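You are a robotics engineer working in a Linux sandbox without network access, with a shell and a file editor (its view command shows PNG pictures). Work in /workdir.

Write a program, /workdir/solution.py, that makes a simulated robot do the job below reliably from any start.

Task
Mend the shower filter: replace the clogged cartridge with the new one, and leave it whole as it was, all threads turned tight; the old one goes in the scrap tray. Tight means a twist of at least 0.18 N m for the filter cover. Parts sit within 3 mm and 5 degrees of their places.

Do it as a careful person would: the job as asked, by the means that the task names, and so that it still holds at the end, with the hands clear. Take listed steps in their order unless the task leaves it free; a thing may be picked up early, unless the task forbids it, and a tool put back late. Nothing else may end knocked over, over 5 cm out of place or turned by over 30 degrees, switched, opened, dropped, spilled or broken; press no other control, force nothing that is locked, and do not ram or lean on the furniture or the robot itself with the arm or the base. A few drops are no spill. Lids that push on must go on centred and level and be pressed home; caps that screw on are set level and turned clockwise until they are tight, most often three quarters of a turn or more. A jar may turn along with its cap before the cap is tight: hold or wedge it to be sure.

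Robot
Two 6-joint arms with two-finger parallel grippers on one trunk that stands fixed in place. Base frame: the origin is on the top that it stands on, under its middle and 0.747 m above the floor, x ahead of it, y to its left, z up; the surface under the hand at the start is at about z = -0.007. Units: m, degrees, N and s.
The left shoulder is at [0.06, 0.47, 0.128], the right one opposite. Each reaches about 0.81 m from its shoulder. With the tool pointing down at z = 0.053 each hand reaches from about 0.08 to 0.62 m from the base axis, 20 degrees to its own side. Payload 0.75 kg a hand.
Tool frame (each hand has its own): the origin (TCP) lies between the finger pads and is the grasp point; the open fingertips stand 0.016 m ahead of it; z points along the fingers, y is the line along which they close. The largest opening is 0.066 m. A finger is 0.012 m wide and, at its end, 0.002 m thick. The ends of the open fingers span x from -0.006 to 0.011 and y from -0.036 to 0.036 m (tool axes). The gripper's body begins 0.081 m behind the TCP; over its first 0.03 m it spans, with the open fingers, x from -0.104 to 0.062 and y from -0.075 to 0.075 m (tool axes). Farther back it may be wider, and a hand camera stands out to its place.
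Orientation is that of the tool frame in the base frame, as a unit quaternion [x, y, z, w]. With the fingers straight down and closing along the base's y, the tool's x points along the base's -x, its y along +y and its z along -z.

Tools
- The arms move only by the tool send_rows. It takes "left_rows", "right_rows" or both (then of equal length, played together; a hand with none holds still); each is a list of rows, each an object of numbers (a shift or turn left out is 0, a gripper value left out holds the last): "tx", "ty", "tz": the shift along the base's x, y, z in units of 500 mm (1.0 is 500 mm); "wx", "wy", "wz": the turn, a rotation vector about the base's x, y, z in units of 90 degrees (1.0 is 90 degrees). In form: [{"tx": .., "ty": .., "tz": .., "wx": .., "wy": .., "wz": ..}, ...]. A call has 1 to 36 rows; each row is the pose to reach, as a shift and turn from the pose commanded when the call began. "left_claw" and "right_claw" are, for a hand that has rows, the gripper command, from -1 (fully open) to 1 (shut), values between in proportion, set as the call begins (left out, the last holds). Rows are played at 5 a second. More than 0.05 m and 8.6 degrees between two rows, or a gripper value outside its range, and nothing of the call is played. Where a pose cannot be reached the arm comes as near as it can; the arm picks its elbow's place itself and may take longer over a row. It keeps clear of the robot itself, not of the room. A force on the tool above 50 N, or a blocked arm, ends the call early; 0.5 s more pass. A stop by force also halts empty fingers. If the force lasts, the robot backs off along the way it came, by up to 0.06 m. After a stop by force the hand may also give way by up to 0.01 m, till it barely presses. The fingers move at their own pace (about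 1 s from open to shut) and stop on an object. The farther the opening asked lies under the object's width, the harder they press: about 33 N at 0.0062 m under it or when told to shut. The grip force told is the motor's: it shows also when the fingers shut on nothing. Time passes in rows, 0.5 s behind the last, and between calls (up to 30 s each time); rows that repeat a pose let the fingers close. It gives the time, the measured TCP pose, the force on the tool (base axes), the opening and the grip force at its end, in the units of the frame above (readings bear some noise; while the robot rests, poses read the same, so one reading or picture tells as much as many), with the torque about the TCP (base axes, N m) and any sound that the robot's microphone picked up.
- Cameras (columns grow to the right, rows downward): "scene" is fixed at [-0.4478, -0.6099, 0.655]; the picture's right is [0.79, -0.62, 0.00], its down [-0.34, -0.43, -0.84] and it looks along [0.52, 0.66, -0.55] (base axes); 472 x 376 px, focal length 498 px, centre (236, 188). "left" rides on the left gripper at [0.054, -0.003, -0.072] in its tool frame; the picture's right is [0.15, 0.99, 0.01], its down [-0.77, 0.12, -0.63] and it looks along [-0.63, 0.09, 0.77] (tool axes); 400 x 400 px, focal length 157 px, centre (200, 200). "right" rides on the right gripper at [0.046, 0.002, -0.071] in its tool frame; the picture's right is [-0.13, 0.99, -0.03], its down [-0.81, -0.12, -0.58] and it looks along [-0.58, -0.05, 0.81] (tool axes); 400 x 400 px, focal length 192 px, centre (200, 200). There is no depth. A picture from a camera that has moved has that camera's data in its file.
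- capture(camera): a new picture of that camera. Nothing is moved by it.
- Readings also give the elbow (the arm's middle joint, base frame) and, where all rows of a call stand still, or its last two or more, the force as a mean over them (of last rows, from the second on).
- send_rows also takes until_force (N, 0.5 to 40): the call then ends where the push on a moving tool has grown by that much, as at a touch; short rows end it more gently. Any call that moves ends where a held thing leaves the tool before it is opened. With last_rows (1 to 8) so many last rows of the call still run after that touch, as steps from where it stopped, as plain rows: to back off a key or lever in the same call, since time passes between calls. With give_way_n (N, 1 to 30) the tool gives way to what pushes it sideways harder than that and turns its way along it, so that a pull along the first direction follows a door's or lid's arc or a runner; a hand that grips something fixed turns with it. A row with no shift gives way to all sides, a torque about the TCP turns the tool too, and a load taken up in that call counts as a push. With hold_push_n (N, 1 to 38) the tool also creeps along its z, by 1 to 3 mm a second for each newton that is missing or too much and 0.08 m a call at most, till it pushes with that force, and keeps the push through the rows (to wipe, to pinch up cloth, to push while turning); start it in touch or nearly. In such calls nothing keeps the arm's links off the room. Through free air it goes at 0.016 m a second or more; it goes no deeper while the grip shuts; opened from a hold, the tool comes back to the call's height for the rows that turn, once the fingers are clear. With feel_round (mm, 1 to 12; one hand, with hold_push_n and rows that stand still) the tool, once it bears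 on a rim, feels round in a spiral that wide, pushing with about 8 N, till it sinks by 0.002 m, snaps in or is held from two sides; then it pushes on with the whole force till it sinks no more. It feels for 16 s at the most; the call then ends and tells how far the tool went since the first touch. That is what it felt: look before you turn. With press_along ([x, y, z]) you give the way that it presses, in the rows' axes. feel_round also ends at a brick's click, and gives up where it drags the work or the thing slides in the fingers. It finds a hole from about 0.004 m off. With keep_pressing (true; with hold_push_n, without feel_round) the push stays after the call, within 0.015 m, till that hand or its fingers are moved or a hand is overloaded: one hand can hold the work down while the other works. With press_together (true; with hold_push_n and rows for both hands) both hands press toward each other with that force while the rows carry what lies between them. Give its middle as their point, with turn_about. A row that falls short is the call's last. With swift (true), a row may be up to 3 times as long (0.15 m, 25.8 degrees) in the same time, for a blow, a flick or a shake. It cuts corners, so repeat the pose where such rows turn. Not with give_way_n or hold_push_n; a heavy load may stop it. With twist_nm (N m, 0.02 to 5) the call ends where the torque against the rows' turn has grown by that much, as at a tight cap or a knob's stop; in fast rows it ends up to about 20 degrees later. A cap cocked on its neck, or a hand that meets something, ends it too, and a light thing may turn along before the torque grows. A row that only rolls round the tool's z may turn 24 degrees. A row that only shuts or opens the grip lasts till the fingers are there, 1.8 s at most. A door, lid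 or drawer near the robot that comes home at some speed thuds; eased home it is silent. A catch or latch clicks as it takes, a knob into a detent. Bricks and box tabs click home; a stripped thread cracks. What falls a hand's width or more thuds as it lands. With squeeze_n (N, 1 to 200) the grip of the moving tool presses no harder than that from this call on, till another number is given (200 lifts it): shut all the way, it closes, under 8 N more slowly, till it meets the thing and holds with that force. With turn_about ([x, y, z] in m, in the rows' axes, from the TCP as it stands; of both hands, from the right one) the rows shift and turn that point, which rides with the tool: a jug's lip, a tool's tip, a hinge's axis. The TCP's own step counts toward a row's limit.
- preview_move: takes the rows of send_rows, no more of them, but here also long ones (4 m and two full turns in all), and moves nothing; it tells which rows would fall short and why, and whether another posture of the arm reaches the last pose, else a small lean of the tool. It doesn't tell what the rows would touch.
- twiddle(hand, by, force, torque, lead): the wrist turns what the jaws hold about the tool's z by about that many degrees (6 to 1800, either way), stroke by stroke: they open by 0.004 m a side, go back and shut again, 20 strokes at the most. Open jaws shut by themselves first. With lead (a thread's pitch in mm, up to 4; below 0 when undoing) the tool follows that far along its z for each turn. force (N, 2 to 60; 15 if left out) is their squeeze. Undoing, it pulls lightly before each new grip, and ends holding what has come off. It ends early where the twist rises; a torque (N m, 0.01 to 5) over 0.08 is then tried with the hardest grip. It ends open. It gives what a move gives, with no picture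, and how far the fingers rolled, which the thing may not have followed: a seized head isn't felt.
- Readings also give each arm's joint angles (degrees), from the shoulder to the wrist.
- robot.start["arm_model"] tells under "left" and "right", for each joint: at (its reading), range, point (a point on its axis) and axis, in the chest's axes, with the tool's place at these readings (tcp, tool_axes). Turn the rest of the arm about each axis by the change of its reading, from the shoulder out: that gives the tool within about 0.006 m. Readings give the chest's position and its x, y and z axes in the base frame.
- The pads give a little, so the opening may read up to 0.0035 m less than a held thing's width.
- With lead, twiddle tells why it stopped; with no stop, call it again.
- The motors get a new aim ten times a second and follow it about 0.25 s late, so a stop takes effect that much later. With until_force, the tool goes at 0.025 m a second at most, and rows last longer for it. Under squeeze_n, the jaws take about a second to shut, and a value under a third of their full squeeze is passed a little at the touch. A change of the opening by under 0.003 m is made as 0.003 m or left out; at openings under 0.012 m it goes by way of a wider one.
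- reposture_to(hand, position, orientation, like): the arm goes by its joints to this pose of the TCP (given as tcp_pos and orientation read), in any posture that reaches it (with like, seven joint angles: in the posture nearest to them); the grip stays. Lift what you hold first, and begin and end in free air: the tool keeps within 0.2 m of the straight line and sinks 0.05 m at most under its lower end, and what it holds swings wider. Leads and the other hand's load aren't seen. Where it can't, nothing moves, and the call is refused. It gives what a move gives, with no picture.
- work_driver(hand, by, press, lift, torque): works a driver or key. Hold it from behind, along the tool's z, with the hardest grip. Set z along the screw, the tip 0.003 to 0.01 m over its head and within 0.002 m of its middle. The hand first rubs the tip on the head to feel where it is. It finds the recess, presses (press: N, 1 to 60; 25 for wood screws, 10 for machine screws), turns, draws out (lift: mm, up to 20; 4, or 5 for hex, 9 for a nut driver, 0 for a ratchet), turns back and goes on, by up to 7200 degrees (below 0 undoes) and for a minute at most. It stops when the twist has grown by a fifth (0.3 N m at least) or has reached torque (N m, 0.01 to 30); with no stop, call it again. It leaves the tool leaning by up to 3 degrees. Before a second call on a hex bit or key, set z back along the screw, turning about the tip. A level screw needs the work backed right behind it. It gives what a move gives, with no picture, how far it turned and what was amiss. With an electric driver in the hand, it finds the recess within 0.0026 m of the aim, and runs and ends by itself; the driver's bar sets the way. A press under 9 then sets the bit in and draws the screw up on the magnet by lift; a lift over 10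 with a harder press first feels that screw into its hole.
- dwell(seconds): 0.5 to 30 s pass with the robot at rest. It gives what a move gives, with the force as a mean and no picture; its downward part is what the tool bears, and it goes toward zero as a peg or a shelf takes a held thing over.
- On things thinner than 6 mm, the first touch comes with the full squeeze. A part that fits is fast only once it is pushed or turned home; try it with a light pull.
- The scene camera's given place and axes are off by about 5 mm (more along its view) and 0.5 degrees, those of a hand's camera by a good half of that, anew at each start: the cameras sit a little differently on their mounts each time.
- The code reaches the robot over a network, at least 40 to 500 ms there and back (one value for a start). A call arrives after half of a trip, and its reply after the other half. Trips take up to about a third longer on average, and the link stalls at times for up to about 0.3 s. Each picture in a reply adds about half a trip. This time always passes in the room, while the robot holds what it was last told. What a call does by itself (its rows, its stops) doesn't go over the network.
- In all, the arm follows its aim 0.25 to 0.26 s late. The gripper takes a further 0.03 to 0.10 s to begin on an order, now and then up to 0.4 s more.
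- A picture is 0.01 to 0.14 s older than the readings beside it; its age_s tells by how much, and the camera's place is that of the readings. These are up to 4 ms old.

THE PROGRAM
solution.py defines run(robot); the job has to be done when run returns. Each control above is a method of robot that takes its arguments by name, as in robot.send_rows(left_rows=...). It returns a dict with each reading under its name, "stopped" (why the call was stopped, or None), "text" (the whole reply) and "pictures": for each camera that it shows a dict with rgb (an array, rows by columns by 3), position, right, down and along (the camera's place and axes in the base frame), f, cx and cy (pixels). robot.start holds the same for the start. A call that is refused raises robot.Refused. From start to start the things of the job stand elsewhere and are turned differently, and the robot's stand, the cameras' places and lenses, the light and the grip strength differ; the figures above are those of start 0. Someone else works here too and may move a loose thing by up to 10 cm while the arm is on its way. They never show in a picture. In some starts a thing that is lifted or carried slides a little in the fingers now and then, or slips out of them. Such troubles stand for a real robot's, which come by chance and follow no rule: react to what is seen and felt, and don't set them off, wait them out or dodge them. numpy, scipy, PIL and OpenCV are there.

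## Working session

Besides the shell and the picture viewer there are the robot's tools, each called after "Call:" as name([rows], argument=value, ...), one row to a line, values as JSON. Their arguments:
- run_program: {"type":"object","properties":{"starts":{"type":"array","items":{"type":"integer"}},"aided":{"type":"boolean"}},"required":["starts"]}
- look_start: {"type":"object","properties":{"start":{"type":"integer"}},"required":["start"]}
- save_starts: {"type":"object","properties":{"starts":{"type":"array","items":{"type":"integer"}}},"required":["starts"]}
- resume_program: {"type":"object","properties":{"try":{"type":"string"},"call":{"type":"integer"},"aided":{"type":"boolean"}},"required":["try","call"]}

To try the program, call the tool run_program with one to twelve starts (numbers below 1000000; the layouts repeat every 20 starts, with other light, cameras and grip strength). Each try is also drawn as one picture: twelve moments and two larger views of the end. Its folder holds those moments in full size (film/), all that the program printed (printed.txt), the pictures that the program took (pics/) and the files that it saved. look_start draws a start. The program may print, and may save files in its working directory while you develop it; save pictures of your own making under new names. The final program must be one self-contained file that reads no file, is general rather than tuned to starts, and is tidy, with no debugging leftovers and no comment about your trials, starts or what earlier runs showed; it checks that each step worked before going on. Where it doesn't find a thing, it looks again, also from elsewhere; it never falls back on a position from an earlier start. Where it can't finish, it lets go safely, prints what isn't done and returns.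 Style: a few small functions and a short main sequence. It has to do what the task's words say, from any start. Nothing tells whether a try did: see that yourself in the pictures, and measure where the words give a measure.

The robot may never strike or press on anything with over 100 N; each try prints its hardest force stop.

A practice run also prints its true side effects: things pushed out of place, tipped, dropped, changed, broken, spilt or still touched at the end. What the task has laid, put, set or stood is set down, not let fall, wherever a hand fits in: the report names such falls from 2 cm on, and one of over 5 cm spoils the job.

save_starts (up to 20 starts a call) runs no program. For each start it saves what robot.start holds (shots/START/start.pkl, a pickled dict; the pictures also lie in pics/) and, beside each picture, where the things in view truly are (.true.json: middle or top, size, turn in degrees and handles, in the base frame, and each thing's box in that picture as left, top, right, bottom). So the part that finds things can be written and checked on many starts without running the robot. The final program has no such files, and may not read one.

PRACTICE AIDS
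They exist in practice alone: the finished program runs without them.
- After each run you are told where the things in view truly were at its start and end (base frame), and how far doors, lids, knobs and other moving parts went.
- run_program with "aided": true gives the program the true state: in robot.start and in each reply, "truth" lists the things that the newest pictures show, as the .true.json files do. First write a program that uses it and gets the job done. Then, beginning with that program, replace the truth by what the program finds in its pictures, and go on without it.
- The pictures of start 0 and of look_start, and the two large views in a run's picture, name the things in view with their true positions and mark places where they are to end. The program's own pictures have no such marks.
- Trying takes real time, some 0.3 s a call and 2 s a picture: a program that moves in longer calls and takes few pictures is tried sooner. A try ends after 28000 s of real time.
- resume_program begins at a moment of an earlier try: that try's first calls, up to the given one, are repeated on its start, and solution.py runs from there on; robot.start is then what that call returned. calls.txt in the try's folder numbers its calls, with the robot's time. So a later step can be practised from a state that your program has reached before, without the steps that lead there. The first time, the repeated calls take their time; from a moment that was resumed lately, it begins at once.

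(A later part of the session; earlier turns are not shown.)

View /workdir/runs/055_start57747/film.png

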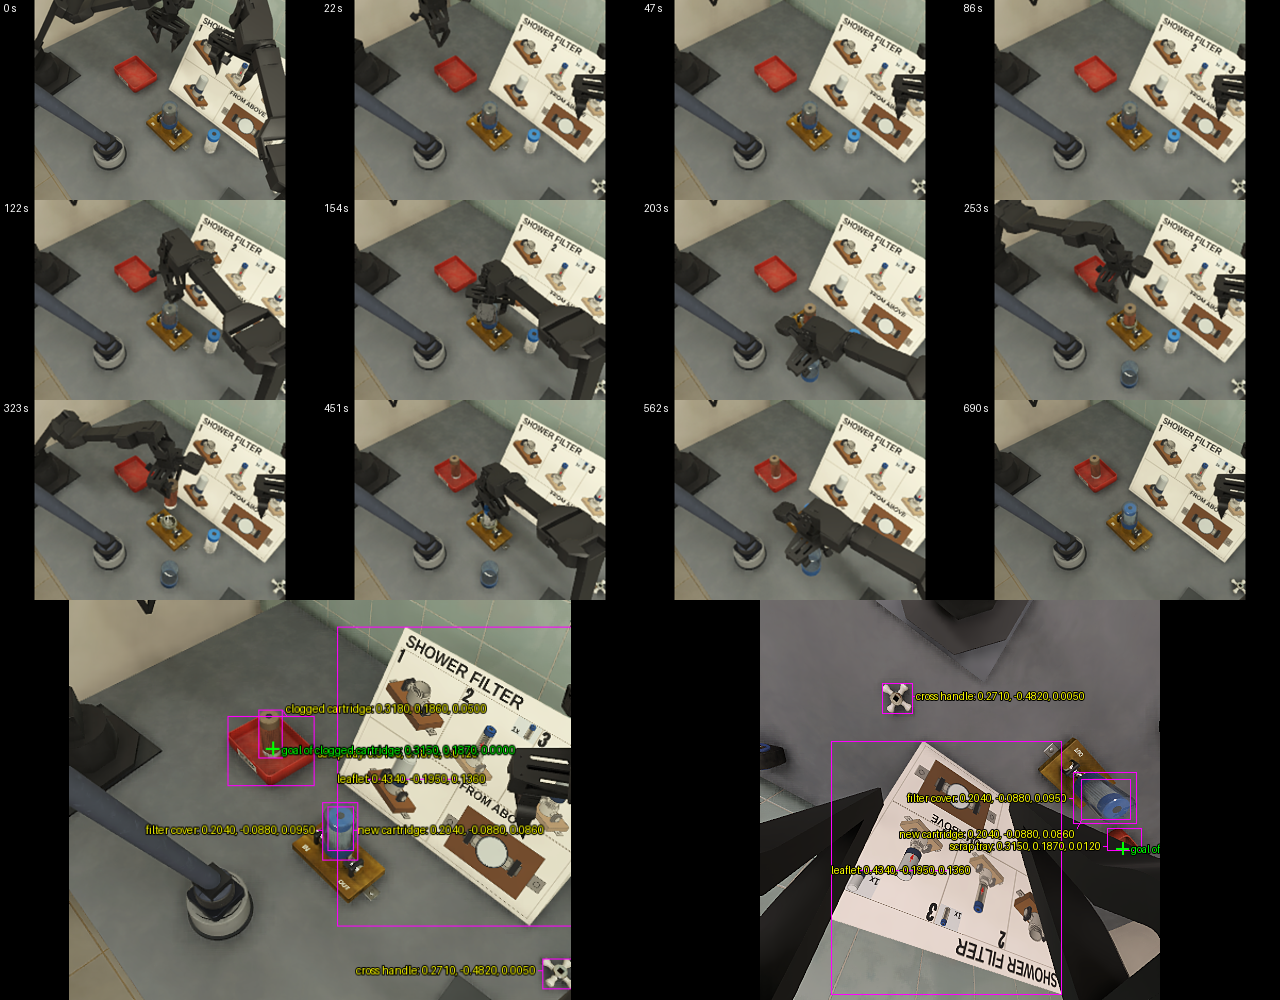

